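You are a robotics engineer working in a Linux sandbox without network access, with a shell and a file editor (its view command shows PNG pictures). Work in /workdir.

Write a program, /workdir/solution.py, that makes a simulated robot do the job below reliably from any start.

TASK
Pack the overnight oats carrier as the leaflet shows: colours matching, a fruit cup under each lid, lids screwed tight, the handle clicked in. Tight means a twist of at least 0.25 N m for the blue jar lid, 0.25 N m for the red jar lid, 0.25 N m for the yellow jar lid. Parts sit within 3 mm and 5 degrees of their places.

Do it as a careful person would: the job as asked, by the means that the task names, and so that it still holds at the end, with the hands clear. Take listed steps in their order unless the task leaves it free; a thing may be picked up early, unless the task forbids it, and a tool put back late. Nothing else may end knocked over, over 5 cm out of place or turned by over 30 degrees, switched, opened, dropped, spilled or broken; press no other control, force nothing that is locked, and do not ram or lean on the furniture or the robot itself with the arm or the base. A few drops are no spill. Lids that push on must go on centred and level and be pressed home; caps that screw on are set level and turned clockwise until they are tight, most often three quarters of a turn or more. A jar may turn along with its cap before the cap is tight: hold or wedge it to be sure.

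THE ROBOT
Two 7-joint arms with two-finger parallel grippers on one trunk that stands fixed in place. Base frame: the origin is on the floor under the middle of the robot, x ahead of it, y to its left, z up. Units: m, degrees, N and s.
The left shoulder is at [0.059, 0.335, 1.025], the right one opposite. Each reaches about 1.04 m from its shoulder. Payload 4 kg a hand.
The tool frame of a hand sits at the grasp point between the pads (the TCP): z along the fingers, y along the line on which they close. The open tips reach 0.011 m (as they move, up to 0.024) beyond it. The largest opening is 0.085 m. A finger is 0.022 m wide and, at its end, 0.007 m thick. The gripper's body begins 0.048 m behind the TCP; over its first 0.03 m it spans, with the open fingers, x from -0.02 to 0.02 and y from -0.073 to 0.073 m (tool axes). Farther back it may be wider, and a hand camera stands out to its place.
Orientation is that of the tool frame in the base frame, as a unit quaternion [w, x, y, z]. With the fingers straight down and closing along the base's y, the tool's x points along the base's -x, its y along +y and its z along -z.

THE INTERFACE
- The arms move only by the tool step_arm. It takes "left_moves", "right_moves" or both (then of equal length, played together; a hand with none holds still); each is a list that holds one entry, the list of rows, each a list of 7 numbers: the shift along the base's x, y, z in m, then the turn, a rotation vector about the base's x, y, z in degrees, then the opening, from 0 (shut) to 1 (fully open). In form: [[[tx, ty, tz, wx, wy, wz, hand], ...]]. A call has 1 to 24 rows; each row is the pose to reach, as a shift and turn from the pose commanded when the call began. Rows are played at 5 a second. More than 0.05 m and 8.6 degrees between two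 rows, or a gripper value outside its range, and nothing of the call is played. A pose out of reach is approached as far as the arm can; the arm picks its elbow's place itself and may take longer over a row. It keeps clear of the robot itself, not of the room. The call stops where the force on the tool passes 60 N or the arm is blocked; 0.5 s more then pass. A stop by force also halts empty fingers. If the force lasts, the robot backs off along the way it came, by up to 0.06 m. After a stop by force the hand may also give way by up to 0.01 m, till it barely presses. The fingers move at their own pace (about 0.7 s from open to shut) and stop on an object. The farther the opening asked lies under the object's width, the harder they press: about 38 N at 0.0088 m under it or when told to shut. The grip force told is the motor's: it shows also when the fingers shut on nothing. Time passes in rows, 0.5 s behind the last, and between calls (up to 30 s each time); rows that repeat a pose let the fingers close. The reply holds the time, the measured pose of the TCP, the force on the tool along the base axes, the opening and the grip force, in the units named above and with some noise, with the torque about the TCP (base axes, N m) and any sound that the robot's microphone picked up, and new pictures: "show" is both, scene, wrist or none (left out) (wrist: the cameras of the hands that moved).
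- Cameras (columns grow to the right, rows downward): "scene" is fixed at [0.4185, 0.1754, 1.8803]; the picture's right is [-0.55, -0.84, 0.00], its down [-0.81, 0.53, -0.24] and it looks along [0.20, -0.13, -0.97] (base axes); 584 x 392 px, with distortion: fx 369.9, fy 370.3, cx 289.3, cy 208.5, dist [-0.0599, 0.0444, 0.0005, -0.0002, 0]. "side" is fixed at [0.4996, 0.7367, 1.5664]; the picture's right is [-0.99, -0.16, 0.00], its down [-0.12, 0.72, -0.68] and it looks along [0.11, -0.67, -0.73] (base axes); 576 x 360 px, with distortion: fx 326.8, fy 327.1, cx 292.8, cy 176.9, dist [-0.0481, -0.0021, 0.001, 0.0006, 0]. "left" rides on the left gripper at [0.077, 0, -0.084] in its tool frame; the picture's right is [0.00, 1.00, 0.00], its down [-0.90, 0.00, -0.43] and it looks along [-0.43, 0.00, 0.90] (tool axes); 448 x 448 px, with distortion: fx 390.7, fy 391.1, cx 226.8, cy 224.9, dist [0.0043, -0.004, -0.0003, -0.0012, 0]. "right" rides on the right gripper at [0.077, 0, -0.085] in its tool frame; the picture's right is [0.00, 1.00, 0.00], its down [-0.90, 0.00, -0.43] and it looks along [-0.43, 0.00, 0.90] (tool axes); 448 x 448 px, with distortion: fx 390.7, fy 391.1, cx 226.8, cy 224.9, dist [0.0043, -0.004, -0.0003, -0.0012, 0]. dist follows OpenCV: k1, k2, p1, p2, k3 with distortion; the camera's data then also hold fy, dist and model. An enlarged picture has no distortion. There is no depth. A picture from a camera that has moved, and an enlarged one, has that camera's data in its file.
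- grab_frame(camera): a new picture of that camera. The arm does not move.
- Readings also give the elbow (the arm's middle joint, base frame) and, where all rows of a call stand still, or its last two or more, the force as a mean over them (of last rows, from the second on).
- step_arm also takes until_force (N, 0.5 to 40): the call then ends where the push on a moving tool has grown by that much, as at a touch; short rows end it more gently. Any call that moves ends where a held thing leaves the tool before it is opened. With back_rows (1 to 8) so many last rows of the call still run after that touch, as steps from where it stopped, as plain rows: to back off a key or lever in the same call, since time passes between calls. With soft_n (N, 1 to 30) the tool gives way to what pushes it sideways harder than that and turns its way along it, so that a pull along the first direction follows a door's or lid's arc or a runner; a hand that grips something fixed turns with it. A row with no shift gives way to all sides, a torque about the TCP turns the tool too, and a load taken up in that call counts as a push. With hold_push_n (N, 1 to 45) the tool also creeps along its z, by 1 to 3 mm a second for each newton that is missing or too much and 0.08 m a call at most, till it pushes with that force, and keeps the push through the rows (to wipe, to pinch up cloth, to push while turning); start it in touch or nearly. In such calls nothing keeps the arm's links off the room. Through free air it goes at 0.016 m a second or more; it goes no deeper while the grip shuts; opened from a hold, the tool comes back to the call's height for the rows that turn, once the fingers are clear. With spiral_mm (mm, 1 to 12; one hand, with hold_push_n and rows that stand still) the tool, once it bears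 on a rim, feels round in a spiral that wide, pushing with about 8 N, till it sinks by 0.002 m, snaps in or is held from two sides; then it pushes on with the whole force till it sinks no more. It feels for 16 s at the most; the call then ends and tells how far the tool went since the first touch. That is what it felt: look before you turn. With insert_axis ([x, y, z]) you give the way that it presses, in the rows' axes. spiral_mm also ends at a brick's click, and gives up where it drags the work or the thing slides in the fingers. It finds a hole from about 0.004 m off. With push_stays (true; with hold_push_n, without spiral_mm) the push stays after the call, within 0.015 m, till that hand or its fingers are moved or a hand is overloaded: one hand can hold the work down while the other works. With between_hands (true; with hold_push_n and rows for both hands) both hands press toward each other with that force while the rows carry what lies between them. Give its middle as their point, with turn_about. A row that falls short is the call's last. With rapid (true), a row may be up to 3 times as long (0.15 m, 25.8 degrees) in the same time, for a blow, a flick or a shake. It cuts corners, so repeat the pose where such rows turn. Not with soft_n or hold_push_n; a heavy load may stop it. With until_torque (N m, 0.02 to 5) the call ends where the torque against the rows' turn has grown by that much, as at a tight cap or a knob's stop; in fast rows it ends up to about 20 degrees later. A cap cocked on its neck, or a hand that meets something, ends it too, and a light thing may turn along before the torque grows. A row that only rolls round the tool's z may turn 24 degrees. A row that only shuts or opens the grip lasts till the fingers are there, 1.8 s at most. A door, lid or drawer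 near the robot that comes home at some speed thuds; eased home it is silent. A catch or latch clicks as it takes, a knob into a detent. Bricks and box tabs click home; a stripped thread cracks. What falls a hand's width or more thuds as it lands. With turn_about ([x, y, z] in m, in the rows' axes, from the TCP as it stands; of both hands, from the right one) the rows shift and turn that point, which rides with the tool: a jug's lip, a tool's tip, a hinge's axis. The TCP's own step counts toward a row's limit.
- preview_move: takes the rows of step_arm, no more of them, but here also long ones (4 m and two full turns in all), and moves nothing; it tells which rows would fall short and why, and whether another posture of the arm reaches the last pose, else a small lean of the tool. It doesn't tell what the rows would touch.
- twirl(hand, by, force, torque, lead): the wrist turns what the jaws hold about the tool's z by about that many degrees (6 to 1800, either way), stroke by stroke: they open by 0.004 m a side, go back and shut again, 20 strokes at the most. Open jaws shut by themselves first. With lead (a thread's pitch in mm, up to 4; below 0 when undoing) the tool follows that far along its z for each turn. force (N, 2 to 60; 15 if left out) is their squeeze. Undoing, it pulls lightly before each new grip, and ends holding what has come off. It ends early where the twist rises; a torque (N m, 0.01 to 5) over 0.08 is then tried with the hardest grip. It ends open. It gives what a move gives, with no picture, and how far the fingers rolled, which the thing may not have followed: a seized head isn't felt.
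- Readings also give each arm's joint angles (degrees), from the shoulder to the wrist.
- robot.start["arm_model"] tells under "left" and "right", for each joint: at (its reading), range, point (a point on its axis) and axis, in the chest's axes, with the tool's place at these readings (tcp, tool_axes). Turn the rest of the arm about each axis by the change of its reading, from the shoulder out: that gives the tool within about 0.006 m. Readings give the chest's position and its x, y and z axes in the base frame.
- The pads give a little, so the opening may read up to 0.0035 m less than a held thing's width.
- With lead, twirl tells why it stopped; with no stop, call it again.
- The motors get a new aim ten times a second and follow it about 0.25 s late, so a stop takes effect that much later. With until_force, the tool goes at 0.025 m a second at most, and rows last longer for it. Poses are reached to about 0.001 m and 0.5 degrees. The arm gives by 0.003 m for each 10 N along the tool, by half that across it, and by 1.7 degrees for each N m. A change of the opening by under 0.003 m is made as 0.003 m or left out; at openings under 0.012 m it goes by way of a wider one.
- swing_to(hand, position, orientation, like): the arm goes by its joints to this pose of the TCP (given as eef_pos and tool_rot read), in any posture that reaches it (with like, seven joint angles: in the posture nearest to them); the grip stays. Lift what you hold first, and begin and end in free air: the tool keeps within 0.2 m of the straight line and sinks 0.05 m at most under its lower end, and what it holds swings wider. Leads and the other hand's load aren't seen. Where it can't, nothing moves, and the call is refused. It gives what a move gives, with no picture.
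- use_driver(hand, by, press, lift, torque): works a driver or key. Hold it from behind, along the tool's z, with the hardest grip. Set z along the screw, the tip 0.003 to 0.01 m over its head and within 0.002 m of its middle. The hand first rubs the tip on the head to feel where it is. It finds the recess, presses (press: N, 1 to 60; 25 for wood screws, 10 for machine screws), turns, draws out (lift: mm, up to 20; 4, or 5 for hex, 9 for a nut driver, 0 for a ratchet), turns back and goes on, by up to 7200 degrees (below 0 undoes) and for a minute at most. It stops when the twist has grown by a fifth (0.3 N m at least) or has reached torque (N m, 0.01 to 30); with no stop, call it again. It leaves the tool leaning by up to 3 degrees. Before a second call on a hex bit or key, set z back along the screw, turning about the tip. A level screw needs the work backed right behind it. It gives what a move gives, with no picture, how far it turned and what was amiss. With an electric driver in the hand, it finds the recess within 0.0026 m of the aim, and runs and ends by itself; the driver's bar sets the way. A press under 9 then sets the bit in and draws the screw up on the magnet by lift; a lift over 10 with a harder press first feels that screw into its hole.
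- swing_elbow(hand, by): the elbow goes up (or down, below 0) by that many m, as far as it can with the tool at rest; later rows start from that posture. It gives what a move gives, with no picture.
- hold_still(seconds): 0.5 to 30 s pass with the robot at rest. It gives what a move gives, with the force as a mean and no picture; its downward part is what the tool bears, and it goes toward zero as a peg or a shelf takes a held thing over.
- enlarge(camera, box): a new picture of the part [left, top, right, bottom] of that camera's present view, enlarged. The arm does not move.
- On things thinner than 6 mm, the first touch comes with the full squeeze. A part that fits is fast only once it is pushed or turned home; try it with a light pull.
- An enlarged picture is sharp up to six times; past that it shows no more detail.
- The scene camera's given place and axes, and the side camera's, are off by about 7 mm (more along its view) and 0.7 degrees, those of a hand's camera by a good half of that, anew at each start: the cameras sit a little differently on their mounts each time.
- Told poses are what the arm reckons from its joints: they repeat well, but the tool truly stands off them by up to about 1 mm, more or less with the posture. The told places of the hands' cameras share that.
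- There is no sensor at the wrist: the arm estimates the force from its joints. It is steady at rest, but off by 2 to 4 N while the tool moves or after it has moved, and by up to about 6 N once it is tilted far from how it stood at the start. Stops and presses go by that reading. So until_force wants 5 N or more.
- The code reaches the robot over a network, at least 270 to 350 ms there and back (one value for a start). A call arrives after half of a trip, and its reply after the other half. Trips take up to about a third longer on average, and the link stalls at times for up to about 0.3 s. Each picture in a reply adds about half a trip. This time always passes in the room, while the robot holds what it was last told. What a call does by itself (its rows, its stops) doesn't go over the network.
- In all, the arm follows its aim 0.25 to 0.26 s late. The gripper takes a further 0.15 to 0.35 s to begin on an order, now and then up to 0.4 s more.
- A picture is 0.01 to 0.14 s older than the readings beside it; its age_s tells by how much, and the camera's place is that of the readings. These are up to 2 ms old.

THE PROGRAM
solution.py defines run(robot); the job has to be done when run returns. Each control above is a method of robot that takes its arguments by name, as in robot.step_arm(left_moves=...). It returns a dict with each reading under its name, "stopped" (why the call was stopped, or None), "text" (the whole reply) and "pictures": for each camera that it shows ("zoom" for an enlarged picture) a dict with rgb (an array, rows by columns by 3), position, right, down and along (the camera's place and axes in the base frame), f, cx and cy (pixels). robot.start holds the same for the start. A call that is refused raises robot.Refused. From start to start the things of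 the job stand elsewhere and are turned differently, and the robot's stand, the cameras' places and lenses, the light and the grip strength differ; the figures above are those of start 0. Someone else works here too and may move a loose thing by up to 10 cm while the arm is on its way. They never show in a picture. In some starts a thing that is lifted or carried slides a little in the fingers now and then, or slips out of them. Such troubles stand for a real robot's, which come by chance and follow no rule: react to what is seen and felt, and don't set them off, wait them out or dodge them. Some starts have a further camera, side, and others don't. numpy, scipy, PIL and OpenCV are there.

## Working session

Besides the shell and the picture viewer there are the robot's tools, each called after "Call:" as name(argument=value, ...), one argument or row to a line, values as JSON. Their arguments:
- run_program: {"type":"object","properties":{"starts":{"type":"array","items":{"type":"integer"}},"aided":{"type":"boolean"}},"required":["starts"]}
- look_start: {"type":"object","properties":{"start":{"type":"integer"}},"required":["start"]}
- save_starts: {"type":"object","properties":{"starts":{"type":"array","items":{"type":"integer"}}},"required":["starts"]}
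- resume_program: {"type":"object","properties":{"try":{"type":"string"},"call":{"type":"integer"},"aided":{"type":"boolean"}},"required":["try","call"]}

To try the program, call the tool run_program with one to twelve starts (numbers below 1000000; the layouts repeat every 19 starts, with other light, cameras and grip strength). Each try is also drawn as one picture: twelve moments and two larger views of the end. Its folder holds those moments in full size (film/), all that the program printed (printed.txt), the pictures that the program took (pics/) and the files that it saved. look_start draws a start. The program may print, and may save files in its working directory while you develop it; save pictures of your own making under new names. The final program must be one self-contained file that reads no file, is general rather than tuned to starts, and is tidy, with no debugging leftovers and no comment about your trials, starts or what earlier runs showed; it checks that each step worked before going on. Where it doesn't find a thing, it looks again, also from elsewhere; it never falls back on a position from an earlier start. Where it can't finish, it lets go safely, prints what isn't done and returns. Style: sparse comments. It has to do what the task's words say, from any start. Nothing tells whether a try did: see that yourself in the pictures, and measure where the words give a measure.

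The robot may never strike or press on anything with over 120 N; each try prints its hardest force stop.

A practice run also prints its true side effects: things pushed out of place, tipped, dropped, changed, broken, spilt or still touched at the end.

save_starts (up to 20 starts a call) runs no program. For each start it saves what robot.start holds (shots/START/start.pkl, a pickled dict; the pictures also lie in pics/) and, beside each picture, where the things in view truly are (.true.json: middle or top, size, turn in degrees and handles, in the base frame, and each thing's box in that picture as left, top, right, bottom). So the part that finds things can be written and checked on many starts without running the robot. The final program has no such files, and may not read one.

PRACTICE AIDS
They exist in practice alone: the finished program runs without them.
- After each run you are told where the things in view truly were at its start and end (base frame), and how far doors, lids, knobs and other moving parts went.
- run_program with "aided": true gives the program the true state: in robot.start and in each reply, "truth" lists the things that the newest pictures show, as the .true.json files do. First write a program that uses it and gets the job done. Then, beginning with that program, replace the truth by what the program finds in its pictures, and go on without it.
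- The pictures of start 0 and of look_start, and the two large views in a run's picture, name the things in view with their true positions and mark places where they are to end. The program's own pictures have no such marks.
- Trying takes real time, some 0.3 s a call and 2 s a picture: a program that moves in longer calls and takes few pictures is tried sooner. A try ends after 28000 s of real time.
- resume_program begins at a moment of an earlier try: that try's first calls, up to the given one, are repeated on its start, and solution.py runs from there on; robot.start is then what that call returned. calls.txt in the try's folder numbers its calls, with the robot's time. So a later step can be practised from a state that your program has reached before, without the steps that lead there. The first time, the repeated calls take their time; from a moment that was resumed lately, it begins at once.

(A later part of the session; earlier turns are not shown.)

Call:
run_program(
  starts=[12,3,7,13,18,1],
  aided=true,
)

```text
start 12: the program ran to its end; ended at 805 s after 392 calls; force stops 0; side effects: jars lid1 is still touched; picture: runs/014_start12/film.png
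truly, at the start (base frame, m): blue oats jar middle [0.815, 0.382, 0.789], turned -148.0 degrees; blueberry cup middle [0.698, 0.214, 0.767], turned -70.0 degrees; blue picnic spoon middle [0.715, -0.25, 0.806], turned -90.0 degrees; red oats jar middle [0.637, 0.412, 0.789], turned -125.0 degrees; raspberry cup middle [0.694, 0.294, 0.767], turned -2.0 degrees; red picnic spoon middle [0.715, -0.305, 0.806], turned -90.0 degrees; yellow oats jar middle [0.625, 0.2, 0.789], turned -90.0 degrees; banana cup middle [0.71, 0.36, 0.767], turned -90.0 degrees; yellow picnic spoon middle [0.715, -0.195, 0.806], turned -90.0 degrees; ice pack middle [0.658, -0.399, 0.783], turned -130.0 degrees; ice pack middle [0.814, 0.229, 0.783], turned -32.0 degrees; blue jar lid middle [0.584, -0.344, 0.768], turned 6.0 degrees; red jar lid middle [0.608, -0.206, 0.768], turned 131.0 degrees; yellow jar lid middle [0.773, -0.317, 0.768], turned 92.0 degrees; carry handle middle [0.8, 0.0, 0.826], turned -90.0 degrees; jar carrier middle [0.661, 0.0, 0.771], turned -90.0 degrees
truly, at the end (base frame, m): blue oats jar middle [0.64, 0.07, 0.795], turned 60.0 degrees; blueberry cup middle [0.639, 0.07, 0.829], turned -39.0 degrees; blue picnic spoon middle [0.715, -0.25, 0.806], turned -90.0 degrees; red oats jar middle [0.604, -0.001, 0.795], turned -116.0 degrees; raspberry cup middle [0.605, 0.0, 0.829], turned -59.0 degrees; red picnic spoon middle [0.715, -0.305, 0.806], turned -90.0 degrees; yellow oats jar middle [0.572, -0.071, 0.795], turned -116.0 degrees; banana cup middle [0.572, -0.07, 0.829], turned -39.0 degrees; yellow picnic spoon middle [0.715, -0.195, 0.806], turned -90.0 degrees; ice pack middle [0.658, -0.399, 0.783], turned -130.0 degrees; ice pack middle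 [0.814, 0.229, 0.783], turned -32.0 degrees; blue jar lid middle [0.64, 0.07, 0.83], turned 22.0 degrees; red jar lid middle [0.638, 0.0, 0.868], turned 17.0 degrees; yellow jar lid middle [0.773, -0.317, 0.768], turned 92.0 degrees; carry handle middle [0.8, 0.0, 0.826], turned -90.0 degrees; jar carrier middle [0.627, -0.011, 0.771], turned -116.0 degrees
red lid: the carrier is not where it was
red lid: the carrier is not where it was
red lid: the carrier is not where it was
red lid: the carrier is not where it was
red lid: the carrier is not where it was
red lid: the carrier is not where it was

start 3: the program ran to its end; ended at 864 s after 400 calls; force stops 0; side effects: jars lid1 is still touched; picture: runs/014_start3/film.png
truly, at the start (base frame, m): blue oats jar middle [0.625, 0.39, 0.789], turned -90.0 degrees; blueberry cup middle [0.812, 0.464, 0.767], turned -88.0 degrees; blue picnic spoon middle [0.715, -0.15, 0.806], turned -90.0 degrees; red oats jar middle [0.586, 0.505, 0.789], turned 118.0 degrees; raspberry cup middle [0.71, 0.38, 0.767], turned -90.0 degrees; red picnic spoon middle [0.715, -0.205, 0.806], turned -90.0 degrees; yellow oats jar middle [0.641, 0.316, 0.789], turned -69.0 degrees; banana cup middle [0.722, 0.469, 0.767], turned -63.0 degrees; yellow picnic spoon middle [0.715, -0.095, 0.806], turned -90.0 degrees; ice pack middle [0.759, -0.38, 0.749], turned 14.0 degrees; ice pack middle [0.786, 0.284, 0.783], turned 118.0 degrees; blue jar lid middle [0.606, -0.298, 0.768], turned -111.0 degrees; red jar lid middle [0.635, -0.143, 0.768], turned -25.0 degrees; yellow jar lid middle [0.807, -0.161, 0.768], turned 46.0 degrees; carry handle middle [0.8, 0.1, 0.826], turned -90.0 degrees; jar carrier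 middle [0.661, 0.1, 0.771], turned -90.0 degrees
truly, at the end (base frame, m): blue oats jar middle [0.642, 0.174, 0.795], turned -115.0 degrees; blueberry cup middle [0.641, 0.174, 0.829], turned -12.0 degrees; blue picnic spoon middle [0.715, -0.15, 0.806], turned -90.0 degrees; red oats jar middle [0.612, 0.102, 0.795], turned 157.0 degrees; raspberry cup middle [0.613, 0.102, 0.829], turned 99.0 degrees; red picnic spoon middle [0.715, -0.205, 0.806], turned -90.0 degrees; yellow oats jar middle [0.583, 0.03, 0.795], turned -23.0 degrees; banana cup middle [0.583, 0.03, 0.829], turned -17.0 degrees; yellow picnic spoon middle [0.715, -0.095, 0.806], turned -90.0 degrees; ice pack middle [0.759, -0.38, 0.749], turned 14.0 degrees; ice pack middle [0.786, 0.284, 0.783], turned 118.0 degrees; blue jar lid middle [0.642, 0.174, 0.83], turned 11.0 degrees; red jar lid middle [0.637, 0.1, 0.868], turned 36.0 degrees; yellow jar lid middle [0.807, -0.161, 0.768], turned 46.0 degrees; carry handle middle [0.8, 0.1, 0.826], turned -90.0 degrees; jar carrier middle [0.634, 0.093, 0.771], turned -113.0 degrees
blue jar: it has moved
red lid: the right arm was stopped: stopped in row 6 (right hand): the held thing left the tool; the commanded pose is now the measured one
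red lid: the carrier is not where it was
red lid: the carrier is not where it was
red lid: the carrier is not where it was
red lid: the carrier is not where it was
red lid: the carrier is not where it was

start 7: the program ran to its end; ended at 2371 s after 1167 calls; force stops 0; side effects: jars lid1 is still touched; picture: runs/014_start7/film.png
truly, at the start (base frame, m): blue oats jar middle [0.625, 0.39, 0.789], turned -90.0 degrees; blueberry cup middle [0.787, 0.403, 0.767], turned 152.0 degrees; blue picnic spoon middle [0.715, -0.15, 0.806], turned -90.0 degrees; red oats jar middle [0.583, 0.508, 0.789], turned 162.0 degrees; raspberry cup middle [0.71, 0.38, 0.767], turned -90.0 degrees; red picnic spoon middle [0.715, -0.205, 0.806], turned -90.0 degrees; yellow oats jar middle [0.631, 0.294, 0.789], turned -151.0 degrees; banana cup middle [0.695, 0.453, 0.767], turned -152.0 degrees; yellow picnic spoon middle [0.715, -0.095, 0.806], turned -90.0 degrees; ice pack middle [0.653, -0.27, 0.783], turned 27.0 degrees; ice pack middle [0.8, 0.495, 0.783], turned 93.0 degrees; blue jar lid middle [0.794, -0.273, 0.768], turned 152.0 degrees; red jar lid middle [0.569, -0.092, 0.765], turned 78.0 degrees; yellow jar lid middle [0.625, -0.19, 0.768], turned -90.0 degrees; carry handle middle [0.8, 0.1, 0.826], turned -90.0 degrees; jar carrier middle [0.661, 0.1, 0.771], turned -90.0 degrees
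truly, at the end (base frame, m): blue oats jar middle [0.626, 0.168, 0.804], turned -81.0 degrees; blueberry cup middle [0.62, 0.168, 0.837], turned -78.0 degrees; blue picnic spoon middle [0.715, -0.15, 0.806], turned -90.0 degrees; red oats jar middle [0.55, 0.156, 0.79], turned 99.0 degrees; raspberry cup middle [0.544, 0.156, 0.824], turned -75.0 degrees; red picnic spoon middle [0.715, -0.205, 0.806], turned -90.0 degrees; yellow oats jar middle [0.474, 0.144, 0.777], turned -171.0 degrees; banana cup middle [0.468, 0.143, 0.81], turned 75.0 degrees; yellow picnic spoon middle [0.715, -0.095, 0.806], turned -90.0 degrees; ice pack middle [0.653, -0.27, 0.783], turned 27.0 degrees; ice pack middle [0.8, 0.495, 0.783], turned 92.0 degrees; blue jar lid middle [0.619, 0.168, 0.838], turned -98.0 degrees; red jar lid middle [0.637, 0.1, 0.869], turned -73.0 degrees; yellow jar lid middle [0.625, -0.19, 0.768], turned -90.0 degrees; carry handle middle [0.8, 0.1, 0.826], turned -90.0 degrees; jar carrier middle [0.559, 0.133, 0.767], turned -171.0 degrees
red lid: the carrier is not where it was
red lid: the carrier is not where it was
red lid: the carrier is not where it was
red lid: the carrier is not where it was
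red lid: the carrier is not where it was
red lid: the carrier is not where it was

start 13: the program ran to its end; ended at 361 s after 166 calls; force stops 0; side effects: jars jar2 is still touched; picture: runs/014_start13/film.png
truly, at the start (base frame, m): blue oats jar middle [0.632, 0.379, 0.789], turned -7.0 degrees; blueberry cup middle [0.801, 0.233, 0.767], turned -54.0 degrees; blue picnic spoon middle [0.715, -0.2, 0.806], turned -90.0 degrees; red oats jar middle [0.609, 0.46, 0.789], turned -85.0 degrees; raspberry cup middle [0.727, 0.322, 0.767], turned -160.0 degrees; red picnic spoon middle [0.715, -0.255, 0.806], turned -90.0 degrees; yellow oats jar middle [0.642, 0.239, 0.789], turned -20.0 degrees; banana cup middle [0.713, 0.4, 0.767], turned 73.0 degrees; yellow picnic spoon middle [0.715, -0.145, 0.806], turned -90.0 degrees; ice pack middle [0.699, -0.397, 0.769], turned -177.0 degrees; ice pack middle [0.813, 0.412, 0.783], turned -54.0 degrees; blue jar lid middle [0.775, -0.326, 0.768], turned 0.0 degrees; red jar lid middle [0.627, -0.216, 0.768], turned -120.0 degrees; yellow jar lid middle [0.784, -0.221, 0.768], turned 4.0 degrees; carry handle middle [0.8, 0.05, 0.826], turned -90.0 degrees; jar carrier middle [0.661, 0.05, 0.771], turned -90.0 degrees
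truly, at the end (base frame, m): blue oats jar middle [0.649, 0.173, 0.795], turned 91.0 degrees; blueberry cup middle [0.801, 0.233, 0.767], turned -54.0 degrees; blue picnic spoon middle [0.715, -0.2, 0.806], turned -90.0 degrees; red oats jar middle [0.651, 0.095, 0.795], turned 2.0 degrees; raspberry cup middle [0.727, 0.322, 0.767], turned -160.0 degrees; red picnic spoon middle [0.715, -0.255, 0.806], turned -90.0 degrees; yellow oats jar middle [0.638, -0.028, 0.824], turned 91.0 degrees; banana cup middle [0.713, 0.4, 0.767], turned 73.0 degrees; yellow picnic spoon middle [0.715, -0.145, 0.806], turned -90.0 degrees; ice pack middle [0.699, -0.397, 0.769], turned -177.0 degrees; ice pack middle [0.813, 0.412, 0.783], turned -54.0 degrees; blue jar lid middle [0.775, -0.326, 0.768], turned 0.0 degrees; red jar lid middle [0.627, -0.216, 0.768], turned -120.0 degrees; yellow jar lid middle [0.784, -0.221, 0.768], turned 5.0 degrees; carry handle middle [0.8, 0.05, 0.826], turned -90.0 degrees; packing board middle [0.7, 0.05, 0.757], turned -90.0 degrees
yellow jar: the carrier is not where it was
yellow jar: no free way
yellow jar: no free way
yellow jar: the carrier is not where it was
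yellow jar: the carrier is not where it was
yellow jar: the carrier is not where it was

start 18: the program ran to its end; ended at 1485 s after 751 calls; force stops 0; side effects: none; picture: runs/014_start18/film.png
truly, at the start (base frame, m): blue oats jar middle [0.637, 0.394, 0.789], turned -93.0 degrees; blueberry cup middle [0.736, 0.295, 0.767], turned -39.0 degrees; blue picnic spoon middle [0.715, -0.15, 0.806], turned -90.0 degrees; red oats jar middle [0.614, 0.522, 0.789], turned 0.0 degrees; raspberry cup middle [0.71, 0.38, 0.767], turned -90.0 degrees; red picnic spoon middle [0.715, -0.205, 0.806], turned -90.0 degrees; yellow oats jar middle [0.625, 0.3, 0.789], turned -90.0 degrees; banana cup middle [0.739, 0.484, 0.767], turned -57.0 degrees; yellow picnic spoon middle [0.715, -0.095, 0.806], turned -90.0 degrees; ice pack middle [0.62, -0.173, 0.783], turned -61.0 degrees; ice pack middle [0.594, 0.47, 0.783], turned -176.0 degrees; blue jar lid middle [0.599, -0.295, 0.768], turned 30.0 degrees; red jar lid middle [0.785, -0.122, 0.768], turned -151.0 degrees; yellow jar lid middle [0.771, -0.289, 0.768], turned 81.0 degrees; carry handle middle [0.8, 0.1, 0.826], turned -90.0 degrees; jar carrier middle [0.661, 0.1, 0.771], turned -90.0 degrees
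truly, at the end (base frame, m): blue oats jar middle [0.619, 0.176, 0.802], turned -133.0 degrees; blueberry cup middle [0.613, 0.176, 0.836], turned 170.0 degrees; blue picnic spoon middle [0.715, -0.15, 0.806], turned -90.0 degrees; red oats jar middle [0.563, 0.23, 0.793], turned -44.0 degrees; raspberry cup middle [0.557, 0.23, 0.826], turned -142.0 degrees; red picnic spoon middle [0.715, -0.205, 0.806], turned -90.0 degrees; yellow oats jar middle [0.508, 0.283, 0.783], turned -133.0 degrees; banana cup middle [0.501, 0.284, 0.816], turned 122.0 degrees; yellow picnic spoon middle [0.715, -0.095, 0.806], turned -90.0 degrees; ice pack middle [0.62, -0.172, 0.783], turned -61.0 degrees; ice pack middle [0.594, 0.471, 0.783], turned -176.0 degrees; blue jar lid middle [0.613, 0.176, 0.837], turned 32.0 degrees; red jar lid middle [0.629, 0.299, 0.768], turned -50.0 degrees; yellow jar lid middle [0.771, -0.289, 0.768], turned 81.0 degrees; carry handle middle [0.8, 0.1, 0.826], turned -90.0 degrees; jar carrier middle [0.553, 0.212, 0.766], turned 136.0 degrees
blue jar: it has moved
red lid: the carrier is not where it was
red lid: the carrier is not where it was
red lid: the carrier is not where it was
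red lid: the carrier is not where it was
red lid: the left arm was stopped: fell short
red lid: the left arm was stopped: fell short

start 1: the program ran to its end; ended at 1034 s after 514 calls; force stops 0; side effects: jars lid1 is still touched; picture: runs/014_start1/film.png
truly, at the start (base frame, m): blue oats jar middle [0.625, 0.24, 0.789], turned -90.0 degrees; blueberry cup middle [0.778, 0.207, 0.767], turned -20.0 degrees; blue picnic spoon middle [0.715, -0.3, 0.806], turned -90.0 degrees; red oats jar middle [0.608, 0.449, 0.765], turned 7.0 degrees; raspberry cup middle [0.71, 0.23, 0.767], turned -90.0 degrees; red picnic spoon middle [0.715, -0.355, 0.806], turned -90.0 degrees; yellow oats jar middle [0.723, 0.447, 0.765], turned 4.0 degrees; banana cup middle [0.71, 0.31, 0.767], turned -90.0 degrees; yellow picnic spoon middle [0.715, -0.245, 0.806], turned -90.0 degrees; ice pack middle [0.756, -0.416, 0.783], turned 77.0 degrees; ice pack middle [0.639, 0.144, 0.783], turned 116.0 degrees; blue jar lid middle [0.588, -0.442, 0.768], turned -54.0 degrees; red jar lid middle [0.812, -0.296, 0.768], turned -160.0 degrees; yellow jar lid middle [0.601, -0.343, 0.768], turned -28.0 degrees; carry handle middle [0.8, -0.05, 0.826], turned -90.0 degrees; jar carrier middle [0.661, -0.05, 0.771], turned -90.0 degrees
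truly, at the end (base frame, m): blue oats jar middle [0.619, 0.019, 0.802], turned -103.0 degrees; blueberry cup middle [0.613, 0.019, 0.836], turned -44.0 degrees; blue picnic spoon middle [0.715, -0.3, 0.806], turned -90.0 degrees; red oats jar middle [0.543, 0.035, 0.789], turned 77.0 degrees; raspberry cup middle [0.537, 0.036, 0.823], turned 144.0 degrees; red picnic spoon middle [0.715, -0.355, 0.806], turned -90.0 degrees; yellow oats jar middle [0.468, 0.053, 0.776], turned 167.0 degrees; banana cup middle [0.462, 0.052, 0.809], turned 21.0 degrees; yellow picnic spoon middle [0.715, -0.245, 0.806], turned -90.0 degrees; ice pack middle [0.756, -0.416, 0.783], turned 77.0 degrees; ice pack middle [0.639, 0.144, 0.783], turned 116.0 degrees; blue jar lid middle [0.613, 0.019, 0.837], turned 51.0 degrees; red jar lid middle [0.638, -0.049, 0.867], turned -129.0 degrees; yellow jar lid middle [0.601, -0.343, 0.768], turned -28.0 degrees; carry handle middle [0.8, -0.05, 0.826], turned -90.0 degrees; packing board middle [0.7, -0.05, 0.757], turned -90.0 degrees
truly, parts that move: cutlery drawer slides from 0 (shut) to 340 (open) mm: 0 at the start, 0 to 0 on the way, 0 at the end
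blue jar: it has moved
red lid: the carrier is not where it was
red lid: the carrier is not where it was
red lid: the carrier is not where it was
red lid: the carrier is not where it was
red lid: the carrier is not where it was
red lid: the carrier is not where it was
```

```bash
cd /workdir; awk '/SNAP fasten blue/,/FASTENED/' runs/014_start12/out.txt | grep -vE "aim|step_arm" | cut -c1-200 | head -70
```

```text
[179 407s 762] SNAP fasten blue lid
[182 417s 777] track carrier v63 share 0.87 n 261 w 1 [661.1   0.8 770.9] tilt 0.0 yaw 0.1 err [ 0.1  0.8 -0.1] 0
[182 417s 777] over blue lid v63 share 0.60 n 48 w 1 [637.8  78.6 835.1] tilt 0.1 yaw 0.1 err [-0.2  0.6  0.1] 0
[182 417s 777]    over left (np.float64(0.6435533700715487), np.float64(0.0), np.float64(68.36750379260856), np.float64(143.57836847637884))
[188 436s 855]    torques [0.35 0.35 0.35 0.35] time: 435.6
left_eef_pos: [0.6376, 0.0775, 0.8488]
left_tool_rot: [0.002, -0.09, 0.996, -0.001]
left_ft_force: [-1.6, 0.4, 8.1]
left_mean force: [-1.75, 0.56, 8.15]
left_ft_torque: [0.14, -0.04, 0.35]
left_finger_gap: 0.0564
left_finger_force: 25.8
left_joint angles: [1.3, 69.1, -68.8, 57.1, 61.1, 84.7, 116.6]
left_elbow: [0.451, 0.3311, 1.181]
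right_eef_pos: [0.3906, -0.4509, 1.055]
right_tool_rot: [-0.003, 1.0, -0.001, 0.001]
right_ft_force: [0.2, -0.1, 0.5]
right_mean force: [0.16, -0.14, 0.47]
right_ft_torque: [-0.01, 0.2, 0.09]
right_finger_gap: 0.0645
right_finger_force: 0.0
right_joint angles: [-48.2, 8.5, -31.9, 97.1, 4.3, 75.7, 15.3]
right_elbow: [0.0941, -0.3782, 1.441]
chest position: [-0.0001, 0.0001, 1.0248]
chest axes: [[1.0, 0.0, 0.0002], [0.0, 1.0, 0.0], [-0.0002, 0.0, 1.0]]
[188 436s 855] ROLL 289.9 289.9 z [637.87  77.75 849.45] T 0.35 j7 116.6
[196 457s 941]    torques [0.15 0.14 0.14 0.13] 
[196 457s 941] ROLL 235.0 524.9 z [637.77  77.85 847.65] T 0.14 j7 96.1
[200 462s 969]    torques [0.11 0.1  0.1  0.11] 
[200 462s 969] ROLL 4.3 529.3 z [637.67  78.05 847.65] T 0.11 j7 99.8
[204 467s 995]    torques [0.15 0.14 0.13 0.13] 
[204 467s 995] ROLL 4.0 533.2 z [637.97  78.15 847.55] T 0.14 j7 103.2
[208 472s 1021]    torques [0.19 0.18 0.19 0.18] 
[208 472s 1021] ROLL 3.7 536.9 z [637.97  78.25 847.55] T 0.18 j7 106.6
[212 477s 1048]    torques [0.21 0.19 0.17 0.16] 
[212 477s 1048] ROLL 4.1 541.0 z [637.97  78.15 847.55] T 0.18 j7 110.2
[216 483s 1074]    torques [0.15 0.12 0.1  0.08] 
[216 483s 1074] ROLL 4.0 545.0 z [637.67  77.75 847.45] T 0.11 j7 113.6
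[220 488s 1100]    torques [0.17 0.15 0.15 0.14] 
[220 488s 1100] ROLL 3.2 548.2 z [637.57  77.85 847.55] T 0.15 j7 116.4
[224 493s 1122]    torques [0.09 0.09 0.09 0.09] 
[224 493s 1122] ROLL 1.0 549.2 z [637.77  77.85 847.55] T 0.09 j7 117.2
[228 498s 1137]    torques [0.21 0.2  0.19 0.21] 
[228 498s 1137] ROLL 1.6 550.8 z [638.57  77.55 847.55] T 0.2 j7 118.5
[232 503s 1152]    torques [0.09 0.07 0.09 0.08] 
[232 503s 1152] ROLL 1.2 552.0 z [639.27  77.55 847.45] T 0.08 j7 119.4
[236 508s 1168]    torques [ 0.02 -0.01 -0.02  0.  ] 
[236 508s 1168] ROLL 1.6 553.6 z [639.77  77.65 847.45] T -0.0 j7 120.7
[240 514s 1187]    torques [0.17 0.16 0.16 0.16] 
[240 514s 1187] ROLL 1.2 554.8 z [640.47  77.45 847.45] T 0.16 j7 121.7
[244 519s 1202]    torques [0.18 0.18 0.17 0.19] 
[244 519s 1202] ROLL 1.2 556.0 z [640.77  77.35 847.45] T 0.18 j7 122.6
[248 524s 1217]    torques [0.16 0.17 0.16 0.16] 
[248 524s 1217] ROLL 1.1 557.0 z [641.67  77.05 847.55] T 0.16 j7 123.5
[252 529s 1236]    torques [0.18 0.13 0.15 0.16] 
[252 529s 1236] ROLL 1.2 558.2 z [642.07  77.05 847.45] T 0.16 j7 124.5
[256 534s 1257]    torques [0.24 0.21 0.22 0.22] 
[256 534s 1257] ROLL 1.1 559.3 z [642.67  77.25 847.45] T 0.22 j7 125.4
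[260 539s 1279]    torques [0.09 0.07 0.06 0.07] 
[260 539s 1279] ROLL 1.3 560.6 z [643.27  76.85 847.25] T 0.07 j7 126.4
[264 544s 1301]    torques [0.06 0.06 0.05 0.05] 
[264 544s 1301] ROLL 1.3 561.9 z [643.67  76.85 847.25] T 0.05 j7 127.5
[268 549s 1322]    torques [0.1  0.1  0.08 0.09] 
[268 549s 1322] ROLL 1.3 563.2 z [644.57  76.45 847.45] T 0.09 j7 128.6
[272 554s 1341]    torques [0.06 0.07 0.09 0.08] 
[272 554s 1341] ROLL 0.9 564.1 z [644.57  76.15 847.45] T 0.08 j7 129.3
[276 560s 1361]    torques [0.44 0.33 0.31 0.29] 
[276 560s 1361] ROLL 3.4 567.6 z [646.17  76.15 847.35] T 0.34 j7 132.5
[280 564s 1384]    torques [0.49 0.38 0.34 0.34] 
[280 564s 1384] ROLL 3.5 571.1 z [646.17  75.85 847.35] T 0.39 j7 135.8
```

```bash
cd /workdir && for s in 7 18; do echo; grep -E "ROLL" runs/014_start$s/out.txt | awk '{printf "%s:%s ", $6, $(NF-2)}' | cut -c1-1500; done
```

```text
290.0:-0.02 525.2:0.03 528.9:0.02 532.8:-0.0 536.8:0.04 540.6:0.08 544.4:0.12 547.5:0.26 549.8:0.07 550.8:0.06 552.2:-0.03 553.8:-0.05 554.6:-0.13 556.5:-0.09 557.5:-0.01 560.7:0.26 564.4:0.3 567.9:0.33 571.6:0.32 575.2:0.29 578.8:0.31 582.5:0.3 586.4:0.22 589.9:0.26 593.9:0.2 597.5:0.25 601.5:0.36 605.2:0.42 609.3:0.45 613.0:0.4 617.0:0.31 620.7:0.27 624.6:0.25 628.6:0.25 632.3:0.29 636.0:0.29 640.1:0.34 

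289.9:-0.06 524.6:0.05 528.6:-0.05 532.8:-0.08 536.6:0.01 540.6:0.05 544.2:0.04 547.7:0.09 549.3:-0.15 550.6:-0.04 552.0:-0.1 553.0:-0.09 553.8:-0.1 554.3:-0.17 555.9:-0.19 557.1:-0.05 558.5:-0.04 559.2:-0.06 561.0:-0.02 561.7:0.02 562.8:-0.09 563.9:-0.06 564.8:-0.17 566.6:-0.07 568.3:-0.05 571.2:-0.13 574.7:0.0 577.9:0.1 581.5:0.04 585.7:-0.03 586.7:-0.05 589.9:0.18 593.3:0.2 596.9:0.26 600.7:0.25 604.4:0.33 608.1:0.27 612.3:0.24 615.6:0.3 619.3:0.25 623.2:0.28 627.1:0.33 631.1:0.3 634.8:0.22 638.8:0.28 642.6:0.39 646.5:0.3 650.2:0.18 654.0:0.34 657.8:0.34 661.7:0.32 665.4:0.27 669.1:0.3 673.4:0.27 676.9:0.29 680.4:0.36 684.5:0.25 688.2:0.19 691.9:0.26 695.5:0.3 699.3:0.4 
```

```bash
cd /workdir && for s in 12 3 7 18 1; do echo; awk '/SNAP fasten blue/,/FASTENED/' runs/014_start$s/out.txt | grep -E "ROLL|hold_push" | awk '/hold_push/{st=($0~/stopped/)?"*":""} /ROLL/{printf "%s%s:%s ", st, $6, $(NF-2)}' | cut -c1-520; done;  awk '/SNAP fasten blue/,/FASTENED/' runs/014_start12/out.txt | grep "stopped" | head -3 | cut -c1-300
```

```text
289.9:0.35 524.9:0.14 529.3:0.11 533.2:0.14 536.9:0.18 541.0:0.18 545.0:0.11 *548.2:0.15 *549.2:0.09 *550.8:0.2 *552.0:0.08 *553.6:-0.0 *554.8:0.16 *556.0:0.18 *557.0:0.16 *558.2:0.16 *559.3:0.22 *560.6:0.07 *561.9:0.05 *563.2:0.09 *564.1:0.08 567.6:0.34 571.1:0.39 *574.5:0.17 *577.0:0.12 580.4:0.25 584.0:0.42 587.4:0.4 

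289.8:-0.02 524.8:0.02 528.6:0.1 532.4:0.13 536.5:0.12 540.5:0.21 544.1:0.22 547.5:0.38 *550.5:0.18 *551.4:0.04 *552.5:-0.01 *553.5:0.13 *554.8:0.18 *556.1:0.08 *558.0:0.12 *559.6:0.18 *562.8:0.26 566.3:0.29 569.6:0.35 573.5:0.34 577.0:0.34 580.3:0.34 

290.0:-0.02 525.2:0.03 528.9:0.02 532.8:-0.0 536.8:0.04 540.6:0.08 544.4:0.12 547.5:0.26 *549.8:0.07 *550.8:0.06 *552.2:-0.03 *553.8:-0.05 *554.6:-0.13 *556.5:-0.09 *557.5:-0.01 560.7:0.26 564.4:0.3 567.9:0.33 571.6:0.32 575.2:0.29 578.8:0.31 582.5:0.3 586.4:0.22 589.9:0.26 593.9:0.2 597.5:0.25 601.5:0.36 605.2:0.42 609.3:0.45 613.0:0.4 617.0:0.31 620.7:0.27 624.6:0.25 628.6:0.25 632.3:0.29 636.0:0.29 640.1:0.34 

289.9:-0.06 524.6:0.05 528.6:-0.05 532.8:-0.08 536.6:0.01 540.6:0.05 544.2:0.04 547.7:0.09 *549.3:-0.15 *550.6:-0.04 *552.0:-0.1 *553.0:-0.09 *553.8:-0.1 *554.3:-0.17 *555.9:-0.19 *557.1:-0.05 *558.5:-0.04 *559.2:-0.06 *561.0:-0.02 *561.7:0.02 *562.8:-0.09 *563.9:-0.06 *564.8:-0.17 *566.6:-0.07 *568.3:-0.05 *571.2:-0.13 574.7:0.0 577.9:0.1 581.5:0.04 585.7:-0.03 *586.7:-0.05 589.9:0.18 593.3:0.2 596.9:0.26 600.7:0.25 604.4:0.33 608.1:0.27 612.3:0.24 615.6:0.3 619.3:0.25 623.2:0.28 627.1:0.33 631.1:0.3 634.8:0.22 63

289.8:0.06 525.0:0.07 529.0:0.05 532.9:-0.01 536.8:0.05 540.6:0.05 544.5:0.11 548.2:0.2 *549.7:-0.03 *551.5:-0.05 *554.1:-0.01 *557.2:0.08 *559.2:0.01 *560.4:-0.0 *562.8:0.13 *566.0:0.1 569.1:0.24 *570.1:-0.01 *572.3:0.1 575.5:0.27 579.1:0.11 582.8:0.32 586.5:0.32 *587.0:0.02 *590.2:0.06 593.5:0.29 597.0:0.27 600.8:0.33 604.3:0.3 608.0:0.32 612.0:0.28 615.9:0.41 619.7:0.28 623.6:0.29 627.7:0.3 631.6:0.4 635.2:0.21 639.0:0.27 643.0:0.22 647.2:0.2 650.8:0.26 654.6:0.42 658.2:0.22 662.4:0.34 666.0:0.44 
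[217 484s 1081]     step_arm left {'hold_push_n': 8, 'until_torque': 0.4} F [ 0.3 -1.  -0.7] T [-0.02  0.07  0.17] gap 56.7 stopped in row 2 (left hand): the torque grew by the amount asked
[221 489s 1106]     step_arm left {'hold_push_n': 8, 'until_torque': 0.4} F [ 0.7 -1.  -0.7] T [0.17 0.08 0.09] gap 56.7 stopped in row 2 (left hand): the torque grew by the amount asked
[225 494s 1126]     step_arm left {'hold_push_n': 8, 'until_torque': 0.4} F [ 0.9 -1.4 -0.4] T [ 0.23 -0.14  0.21] gap 56.7 stopped in row 2 (left hand): the torque grew by the amount asked
```

```bash
cd /workdir && grep -vE "  aim |hold change" runs/014_start13/out.txt | awk '/SNAP pack red jar/,0' | cut -c1-230 | head -60
```

```text
[64 146s 256] SNAP pack red jar
[69 159s 275] inspect red jar v28 share 0.92 n 184 w 2 [609.  460.5 788.7] tilt 0.0 yaw 5.5 err [ 0.   0.5 -0.3] 0
[69 159s 275] plan red jar left target 0 of 1 cost 0.35 pick 0.0 g 0.23 [ 0.    0.   53.54] 0.0
[71 161s 280] pick red jar v29 share 0.82 n 40 w 0 [608.8 459.6 789.3] tilt 0.5 yaw 95.5 err [-0.2 -0.4  0.3] 0
[72 166s 285]     step_arm left {'until_force': 9} F [-0.4 -0.8  1. ] T [ 0.3  -0.01  0.18] gap 57.1 
[73 167s 289] gripped 50.8 37.3 [0.6 0.  1. ]
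[75 169s 295] hold red jar v30 share 0.93 n 70 w 1 [608.6 459.9 819.3] tilt 0.3 yaw 95.3 err [-0.4 -0.1  0.3] 0
[78 176s 313] hold red jar v31 share 0.92 n 69 w 1 [637.4  50.4 825.7] tilt 0.4 yaw 180.0 err [ 0.4  0.4 -0.3] 1
[78 176s 313] track carrier v31 share 0.77 n 196 w 1 [660.9  50.4 770.8] tilt 0.0 yaw 0.2 err [-0.1  0.4 -0.2] 0
[78 176s 313]    align 0.94 0.4
[79 181s 323]     step_arm left {'until_force': 7} F [-0.4  1.1  1.8] T [0.04 0.03 0.01] gap 50.8 
[79 181s 323]    descent red jar left 0.66 xy [ 0.07 -0.37]
[82 185s 331] track carrier v32 share 0.81 n 296 w 1 [661.1  50.3 770.8] tilt 0.0 yaw 0.2 err [ 0.1  0.3 -0.2] 0
[82 185s 331] verify red jar v32 share 0.91 n 48 w 1 [637.6  50.1 795.7] tilt 0.2 yaw -179.3 err [0.6 0.1 0.7] 0
[82 185s 331]    seated 0.37 0.85 0.59
[82 185s 331] SNAP pack yellow jar
[87 197s 350] inspect yellow jar v34 share 0.91 n 166 w 2 [642.1 239.4 788.8] tilt 0.0 yaw 70.0 err [ 0.1  0.4 -0.2] 0
[87 197s 350] plan yellow jar left target 0 of 1 cost 0.63 pick 0.07 g 0.47 [-5.95  0.   56.49] 15.0
[90 205s 363] pick yellow jar v35 share 0.94 n 81 w 1 [642.  239.3 789.1] tilt 0.1 yaw -109.9 err [-0.   0.3  0.1] 0
[91 210s 368]     step_arm left {'until_force': 9} F [ 1.4 -1.2  0.9] T [0.46 0.29 0.08] gap 57.1 
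[92 211s 372] gripped 50.8 37.5 [ 1.3 -1.2  0.9]
[94 214s 381] hold yellow jar v36 share 0.26 n 20 w 0 [641.6 238.8 820.8] tilt 0.4 yaw -109.9 err [-1.4 -1.2 29.8] 2
[94 214s 382] slid yellow jar v36 share 0.60 n 26 w 0 [642.5 240.3 810.4] tilt 21.5 yaw -110.2 err [-0.5  0.3 19.4] 2
[97 221s 399] hold yellow jar v37 share 0.58 n 26 w 0 [635.9 -27.9 829.1] tilt 0.2 yaw -179.9 err [-9.1  1.1 16.1] 26
[97 221s 400] slid yellow jar v37 share 0.87 n 74 w 1 [645.1 -28.9 819.2] tilt 21.3 yaw 179.2 err [0.1 0.1 6.2] 26
[97 221s 400] track carrier v37 share 0.89 n 148 w 1 [661.7  49.8 770.9] tilt 0.0 yaw 0.3 err [-0.3 -0.2 -0.1] 0
[97 221s 400]    align 12.61 21.31
[98 224s 412]     step_arm left {} F [-1.2 -1.4 -1.2] T [ 0.35 -0.12 -0.05] gap 46.7 left hand out of reach, approached as far as the arm can: row 4 (row 4: joint 4 at its end (1 is at the shoulder); short by 0.004 m and 5.0 degre
[99 224s 413] hold yellow jar v38 share 0.67 n 58 w 1 [641.3 -27.9 818.9] tilt 4.7 yaw -179.8 err [1.3 0.1 5.9] 12
[99 224s 413] track carrier v38 share 0.76 n 144 w 1 [662.4  49.9 770.9] tilt 0.0 yaw 0.7 err [ 0.4 -0.1 -0.1] 0
[99 224s 413]    align 6.37 4.75
[100 226s 416]     step_arm left {} F [ 0.8 -2.3 -0.7] T [0.52 0.03 0.08] gap 46.7 left hand out of reach, approached as far as the arm can: row 1 (row 1: joint 4 at its end (1 is at the shoulder); short by 0.003 m and 2.0 degrees
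[101 226s 418] hold yellow jar v39 share 0.73 n 63 w 1 [639.6 -27.3 820.3] tilt 4.4 yaw -179.7 err [ 1.6 -0.3  6.3] 12
[101 226s 418] track carrier v39 share 0.78 n 143 w 1 [662.2  49.8 770.8] tilt 0.0 yaw 0.6 err [ 0.2 -0.2 -0.2] 0
[101 226s 418]    align 5.66 4.46
[102 228s 422]     step_arm left {'until_force': 7} F [ 1.3 -1.4 -0.7] T [ 0.27  0.26 -0.05] gap 46.7 left hand out of reach, approached as far as the arm can: row 2 (row 2: joint 4 at its end (1 is at the shoulder); short by 0.00
[102 228s 422]    descent yellow jar left 25.29 xy [-4.33  2.25]
[104 230s 427]     step_arm left {} F [ 1.4 -0.8  0. ] T [0.32 0.21 0.  ] gap 46.7 left hand out of reach, approached as far as the arm can: row 1 (row 1: joint 4 at its end (1 is at the shoulder); short by 0.003 m and 2.0 degrees
[105 230s 428] hold yellow jar v40 share 0.72 n 62 w 1 [637.6 -26.2 824.5] tilt 4.1 yaw -179.2 err [ 1.6 -0.2  7.5] 11
[105 230s 428] track carrier v40 share 0.82 n 150 w 1 [662.5  49.7 770.9] tilt 0.0 yaw 0.6 err [ 0.5 -0.3 -0.1] 0
[105 230s 428]    align 5.39 4.08
[106 232s 431]     step_arm left {} F [-0.4 -2.3 -1.3] T [0.53 0.03 0.01] gap 46.7 left hand out of reach, approached as far as the arm can: row 1 (row 1: joint 4 at its end (1 is at the shoulder); short by 0.003 m and 2.0 degrees
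[107 232s 432] hold yellow jar v41 share 0.75 n 64 w 1 [637.5 -26.1 824.2] tilt 3.9 yaw -179.1 err [ 2.5 -0.1  7.2] 11
[107 232s 432] track carrier v41 share 0.80 n 144 w 1 [662.4  50.  770.7] tilt 0.0 yaw 0.6 err [ 0.4  0.  -0.3] 0
[107 232s 432]    align 5.35 3.92
[108 233s 435]     step_arm left {} F [ 0.2 -2.  -0.8] T [0.5  0.   0.06] gap 46.7 left hand out of reach, approached as far as the arm can: row 1 (row 1: joint 4 at its end (1 is at the shoulder); short by 0.003 m and 2.0 degrees
[109 233s 436] hold yellow jar v42 share 0.77 n 66 w 1 [636.9 -25.8 825.5] tilt 3.9 yaw -179.1 err [1.9 0.2 7.5] 11
[109 233s 436] track carrier v42 share 0.79 n 140 w 1 [662.4  49.9 770.9] tilt 0.0 yaw 0.6 err [ 0.4 -0.1 -0.1] 0
[109 233s 436]    align 5.98 3.95
[110 235s 440]     step_arm left {'until_force': 7} F [-1.  -2.2  0.8] T [ 0.48 -0.1   0.16] gap 46.7 left hand out of reach, approached as far as the arm can: row 2 (row 2: joint 4 at its end (1 is at the shoulder); short by 0.00
[110 235s 440]    descent yellow jar left 28.15 xy [-6.25  2.85]
[111 243s 472]     step_arm left {'hold_push_n': 10, 'spiral_mm': 3, 'insert_axis': [0, 0, -1]} F [-0.3 -3.   0.5] T [0.21 0.01 0.15] gap 47.3 left hand out of reach, approached as far as the arm can: row 5 (row 5: joint 4 at its 
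[111 243s 472]    spiral yellow jar left 6.25 xy [17.15 40.15]
[113 247s 484]     step_arm left {} F [-0.7 -0.6  0.7] T [ 0.23 -0.06  0.11] gap 47.3 left hand out of reach, approached as far as the arm can: row 1 (row 1: joint 4 at its end (1 is at the shoulder); short by 0.008 m and 2.0 degr
[114 247s 486] hold yellow jar v43 share 0.36 n 31 w 0 [659.9  17.9 824.2] tilt 9.9 yaw -179.3 err [9.9 0.9 6.2] 2
[114 247s 487] slid yellow jar v43 share 0.92 n 76 w 1 [650.8  17.8 818.8] tilt 5.8 yaw -179.6 err [0.8 0.8 0.8] 2
[114 247s 487] track carrier v43 share 0.04 n 10 w 0 [662.9  50.  771.4] tilt 0.0 yaw 0.7 err [0.9 0.  0.4] 0
[114 247s 487] track carrier v43 share 0.05 n 13 w 0 [662.5  50.4 771.3] tilt 0.0 yaw 2.5 err [0.5 0.4 0.3] 0
[114 247s 487] track carrier v43 share 0.03 n 9 w 0 [662.5  50.3 771.4] tilt 0.0 yaw 7.0 err [0.5 0.3 0.4] 0
[114 247s 487] TROUBLE yellow jar the carrier is not where it was
```

```bash
cd /workdir && for s in 3 18 1; do echo == $s; grep -vE "  aim |hold change" runs/014_start$s/out.txt | awk '/SNAP pack blue jar/,/SNAP pack red jar/' | cut -c1-190 | head -14; done
```

```text
== 3
[51 100s 187] SNAP pack blue jar
[57 135s 233] inspect blue jar v25 share 0.89 n 180 w 2 [624.9 389.8 789.3] tilt 0.0 yaw -0.2 err [-0.1 -0.2  0.3] 0
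[57 135s 233] plan blue jar left target 0 of 1 cost 0.14 pick 0.0 g 0.13 [ 0.    0.   47.54] 0.0
[59 138s 238] pick blue jar v26 share 0.07 n 5 w 0 [624.9 389.7 789.3] tilt 0.0 yaw 89.9 err [-21.1 -65.3   0.3] 0
[59 138s 238] TROUBLE blue jar it has moved
[61 141s 243] SNAP pack blue jar
[67 158s 265] moved? blue jar 0.08 221.5
[67 158s 265] locate blue jar  share 0.85 n 142 w 2 [645.5 455.  790. ] tilt 0.0 yaw 67.5 err [-0.5 -0.   1. ] 0
[67 158s 265] plan blue jar left target 0 of 1 cost 0.29 pick 0.0 g 0.23 [ 0.    0.   53.54] 0.0
[69 163s 271] pick blue jar v29 share 0.89 n 66 w 1 [646.  455.1 789.9] tilt 0.2 yaw 157.6 err [0.  0.1 0.9] 0
[70 167s 276]     step_arm left {'until_force': 9} F [ 0.8 -0.7  1.7] T [0.01 0.22 0.14] gap 57.3 
[71 169s 280] gripped 50.9 28.3 [ 1.1 -0.7  2.1]
[73 170s 286] hold blue jar v30 share 0.89 n 67 w 1 [646.1 455.8 819.1] tilt 0.1 yaw 157.5 err [ 0.1 -0.2  0.1] 0
[76 176s 299] hold blue jar v31 share 0.91 n 68 w 1 [637.7 179.  824.5] tilt 0.1 yaw 179.9 err [-0.3 -0.   0.5] 0
== 18
[130 277s 463] SNAP pack blue jar
[136 294s 486] inspect blue jar v61 share 0.87 n 178 w 2 [637.  394.  789.9] tilt 0.0 yaw 87.2 err [-0.   0.   0.9] 0
[136 294s 486] plan blue jar left target 0 of 1 cost 0.14 pick 0.0 g 0.13 [ 0.    0.   47.54] 0.0
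[138 297s 492] pick blue jar v62 share 0.25 n 18 w 0 [637.  393.7 789.9] tilt 0.1 yaw 87.2 err [ 2.  29.7  0.9] 0
[138 297s 492] TROUBLE blue jar it has moved
[140 301s 496] SNAP pack blue jar
[146 318s 519] moved? blue jar 0.27 196.5
[146 318s 520] locate blue jar NOT FOUND
[146 318s 520] locate blue jar NOT FOUND
[152 329s 536] locate blue jar  share 0.78 n 196 w 2 [634.8 363.3 789.8] tilt 0.0 yaw -2.0 err [-0.2 -0.7  0.8] 0
[156 335s 546] inspect blue jar v69 share 0.75 n 128 w 1 [635.  363.5 789.7] tilt 0.0 yaw -1.6 err [-0.  -0.5  0.7] 0
[156 335s 546] plan blue jar left target 0 of 1 cost 0.29 pick 0.0 g 0.23 [ 0.    0.   53.54] 0.0
[158 338s 550] pick blue jar v70 share 0.56 n 42 w 0 [635. 364. 790.] tilt 0.1 yaw 88.2 err [-0. -0.  1.] 0
[159 342s 555]     step_arm left {'until_force': 9} F [-3.   2.6 -1.7] T [-0.34 -0.47  0.2 ] gap 57.2 
== 1
[60 136s 236] SNAP pack blue jar
[66 155s 263] inspect blue jar v28 share 0.83 n 168 w 2 [625.4 240.3 788.2] tilt 0.0 yaw 89.8 err [ 0.4  0.3 -0.8] 0
[66 155s 263] plan blue jar left target 0 of 1 cost 0.26 pick 0.0 g 0.13 [ 0.    0.   47.54] 0.0
[68 159s 269] pick blue jar v29 share 0.11 n 8 w 0 [625.3 240.2 788.2] tilt 0.0 yaw 89.8 err [ -0.7 -52.8  -0.8] 0
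[68 159s 269] TROUBLE blue jar it has moved
[70 162s 274] SNAP pack blue jar
[76 179s 297] moved? blue jar 0.16 200.0
[76 179s 297] locate blue jar  share 0.90 n 162 w 2 [626.2 293.5 788.6] tilt 0.0 yaw -11.5 err [ 0.2  0.5 -0.4] 0
[76 179s 297] plan blue jar left target 0 of 1 cost 0.44 pick 0.0 g 0.23 [ 0.    0.   53.54] 0.0
[78 182s 301] pick blue jar v32 share 0.91 n 68 w 1 [626.7 293.1 788.9] tilt 0.2 yaw 78.6 err [ 0.7  0.1 -0.1] 0
[79 187s 307]     step_arm left {'until_force': 9} F [-1.3 -0.3  1.2] T [ 0.16 -0.23 -0.02] gap 57.2 
[80 188s 312] gripped 50.8 27.2 [-1.  -0.6  1.3]
[82 190s 318] hold blue jar v33 share 0.93 n 70 w 1 [626.8 292.8 819. ] tilt 0.3 yaw 78.6 err [-0.2 -0.2  0. ] 0
[85 197s 336] hold blue jar v34 share 0.91 n 68 w 1 [636.7  28.3 824.7] tilt 0.2 yaw 179.6 err [-0.3  0.3 -0.3] 0
```

```bash
cd /workdir && for s in 3 18 1 7 12; do echo == $s; grep -E "TROUBLE|slid|spiral|SNAP|NOT FOUND|moved\?" runs/014_start$s/out.txt | cut -c1-150 | awk '/SNAP/{printf "%s %s|", $6,$7; next} {print; }' | head -12; done
```

```text
== 3
blue jar|[59 138s 238] TROUBLE blue jar it has moved
blue jar|[67 158s 265] moved? blue jar 0.08 221.5
red jar|yellow jar|blue cup|red cup|yellow cup|blue lid|blue lid|red lid|[324 690s 1542] TROUBLE red lid the right arm was stopped: stopped in row 6 (right hand): the held thing left the tool; the commanded pose is now the 
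[326 694s 1548] locate red lid NOT FOUND
red lid|[347 739s 1617] TROUBLE red lid the carrier is not where it was
red lid|[370 798s 1720] TROUBLE red lid the carrier is not where it was
[374 803s 1733] slid red lid v95 share 0.43 n 28 w 0 [636.5 100.  868.8] tilt 1.3 yaw 45.1 err [-0.5 -0.   0.8] 1
[374 803s 1733] TROUBLE red lid the carrier is not where it was
[375 803s 1751] slid red lid v96 share 0.44 n 28 w 1 [636.7 100.  869. ] tilt 1.3 yaw 45.1 err [-0.3 -0.   1. ] 1
red lid|[396 859s 1842] TROUBLE red lid the carrier is not where it was
[400 863s 1852] TROUBLE red lid the carrier is not where it was
== 18
[51 98s 176] locate red jar NOT FOUND
[58 134s 239] locate red jar NOT FOUND
[64 143s 254] locate red jar NOT FOUND
[65 148s 262] locate red jar NOT FOUND
[90 196s 336] locate red jar NOT FOUND
[96 204s 352] locate red jar NOT FOUND
[104 225s 385] locate red jar NOT FOUND
[105 230s 392] locate red jar NOT FOUND
blue jar|[138 297s 492] TROUBLE blue jar it has moved
blue jar|[146 318s 519] moved? blue jar 0.27 196.5
[146 318s 520] locate blue jar NOT FOUND
[146 318s 520] locate blue jar NOT FOUND
== 1
[45 86s 155] locate yellow jar NOT FOUND
[46 107s 192] locate yellow jar NOT FOUND
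[52 116s 207] locate yellow jar NOT FOUND
blue jar|[68 159s 269] TROUBLE blue jar it has moved
blue jar|[76 179s 297] moved? blue jar 0.16 200.0
red jar|red jar|yellow jar|yellow jar|[156 358s 629] slid yellow jar v55 share 0.52 n 38 w 0 [630.4 331.1 810.2] tilt 89.7 yaw -83.4 err [-0.6  1.1  0.2] 89
blue cup|red cup|yellow cup|blue lid|blue lid|red lid|[459 924s 2444] TROUBLE red lid the carrier is not where it was
[463 928s 2455] TROUBLE red lid the carrier is not where it was
red lid|[484 974s 2557] TROUBLE red lid the carrier is not where it was
[488 978s 2567] TROUBLE red lid the carrier is not where it was
red lid|[510 1029s 2678] TROUBLE red lid the carrier is not where it was
[514 1033s 2688] TROUBLE red lid the carrier is not where it was
== 7
[45 83s 156] locate handle NOT FOUND
[52 117s 207] locate handle NOT FOUND
[59 133s 231] locate handle NOT FOUND
[66 147s 256] locate handle NOT FOUND
[91 190s 323] locate handle NOT FOUND
blue jar|red jar|yellow jar|blue cup|red cup|yellow cup|blue lid|blue lid|red lid|[416 801s 1986] TROUBLE red lid the carrier is not where it was
[420 805s 1994] TROUBLE red lid the carrier is not where it was
red lid|[434 845s 2068] moved? blue lid 0.14 69.5
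[434 845s 2068] locate blue lid NOT FOUND
[434 845s 2068] locate blue lid NOT FOUND
[440 856s 2084] locate blue lid NOT FOUND
[446 868s 2101] locate blue lid NOT FOUND
== 12
blue jar|red jar|yellow jar|blue cup|red cup|yellow cup|blue lid|blue lid|red lid|[333 672s 1615] TROUBLE red lid the carrier is not where it was
[338 683s 1642] TROUBLE red lid the carrier is not where it was
red lid|[360 734s 1739] TROUBLE red lid the carrier is not where it was
[365 744s 1766] TROUBLE red lid the carrier is not where it was
red lid|[388 800s 1871] TROUBLE red lid the carrier is not where it was
[392 804s 1878] TROUBLE red lid the carrier is not where it was
```

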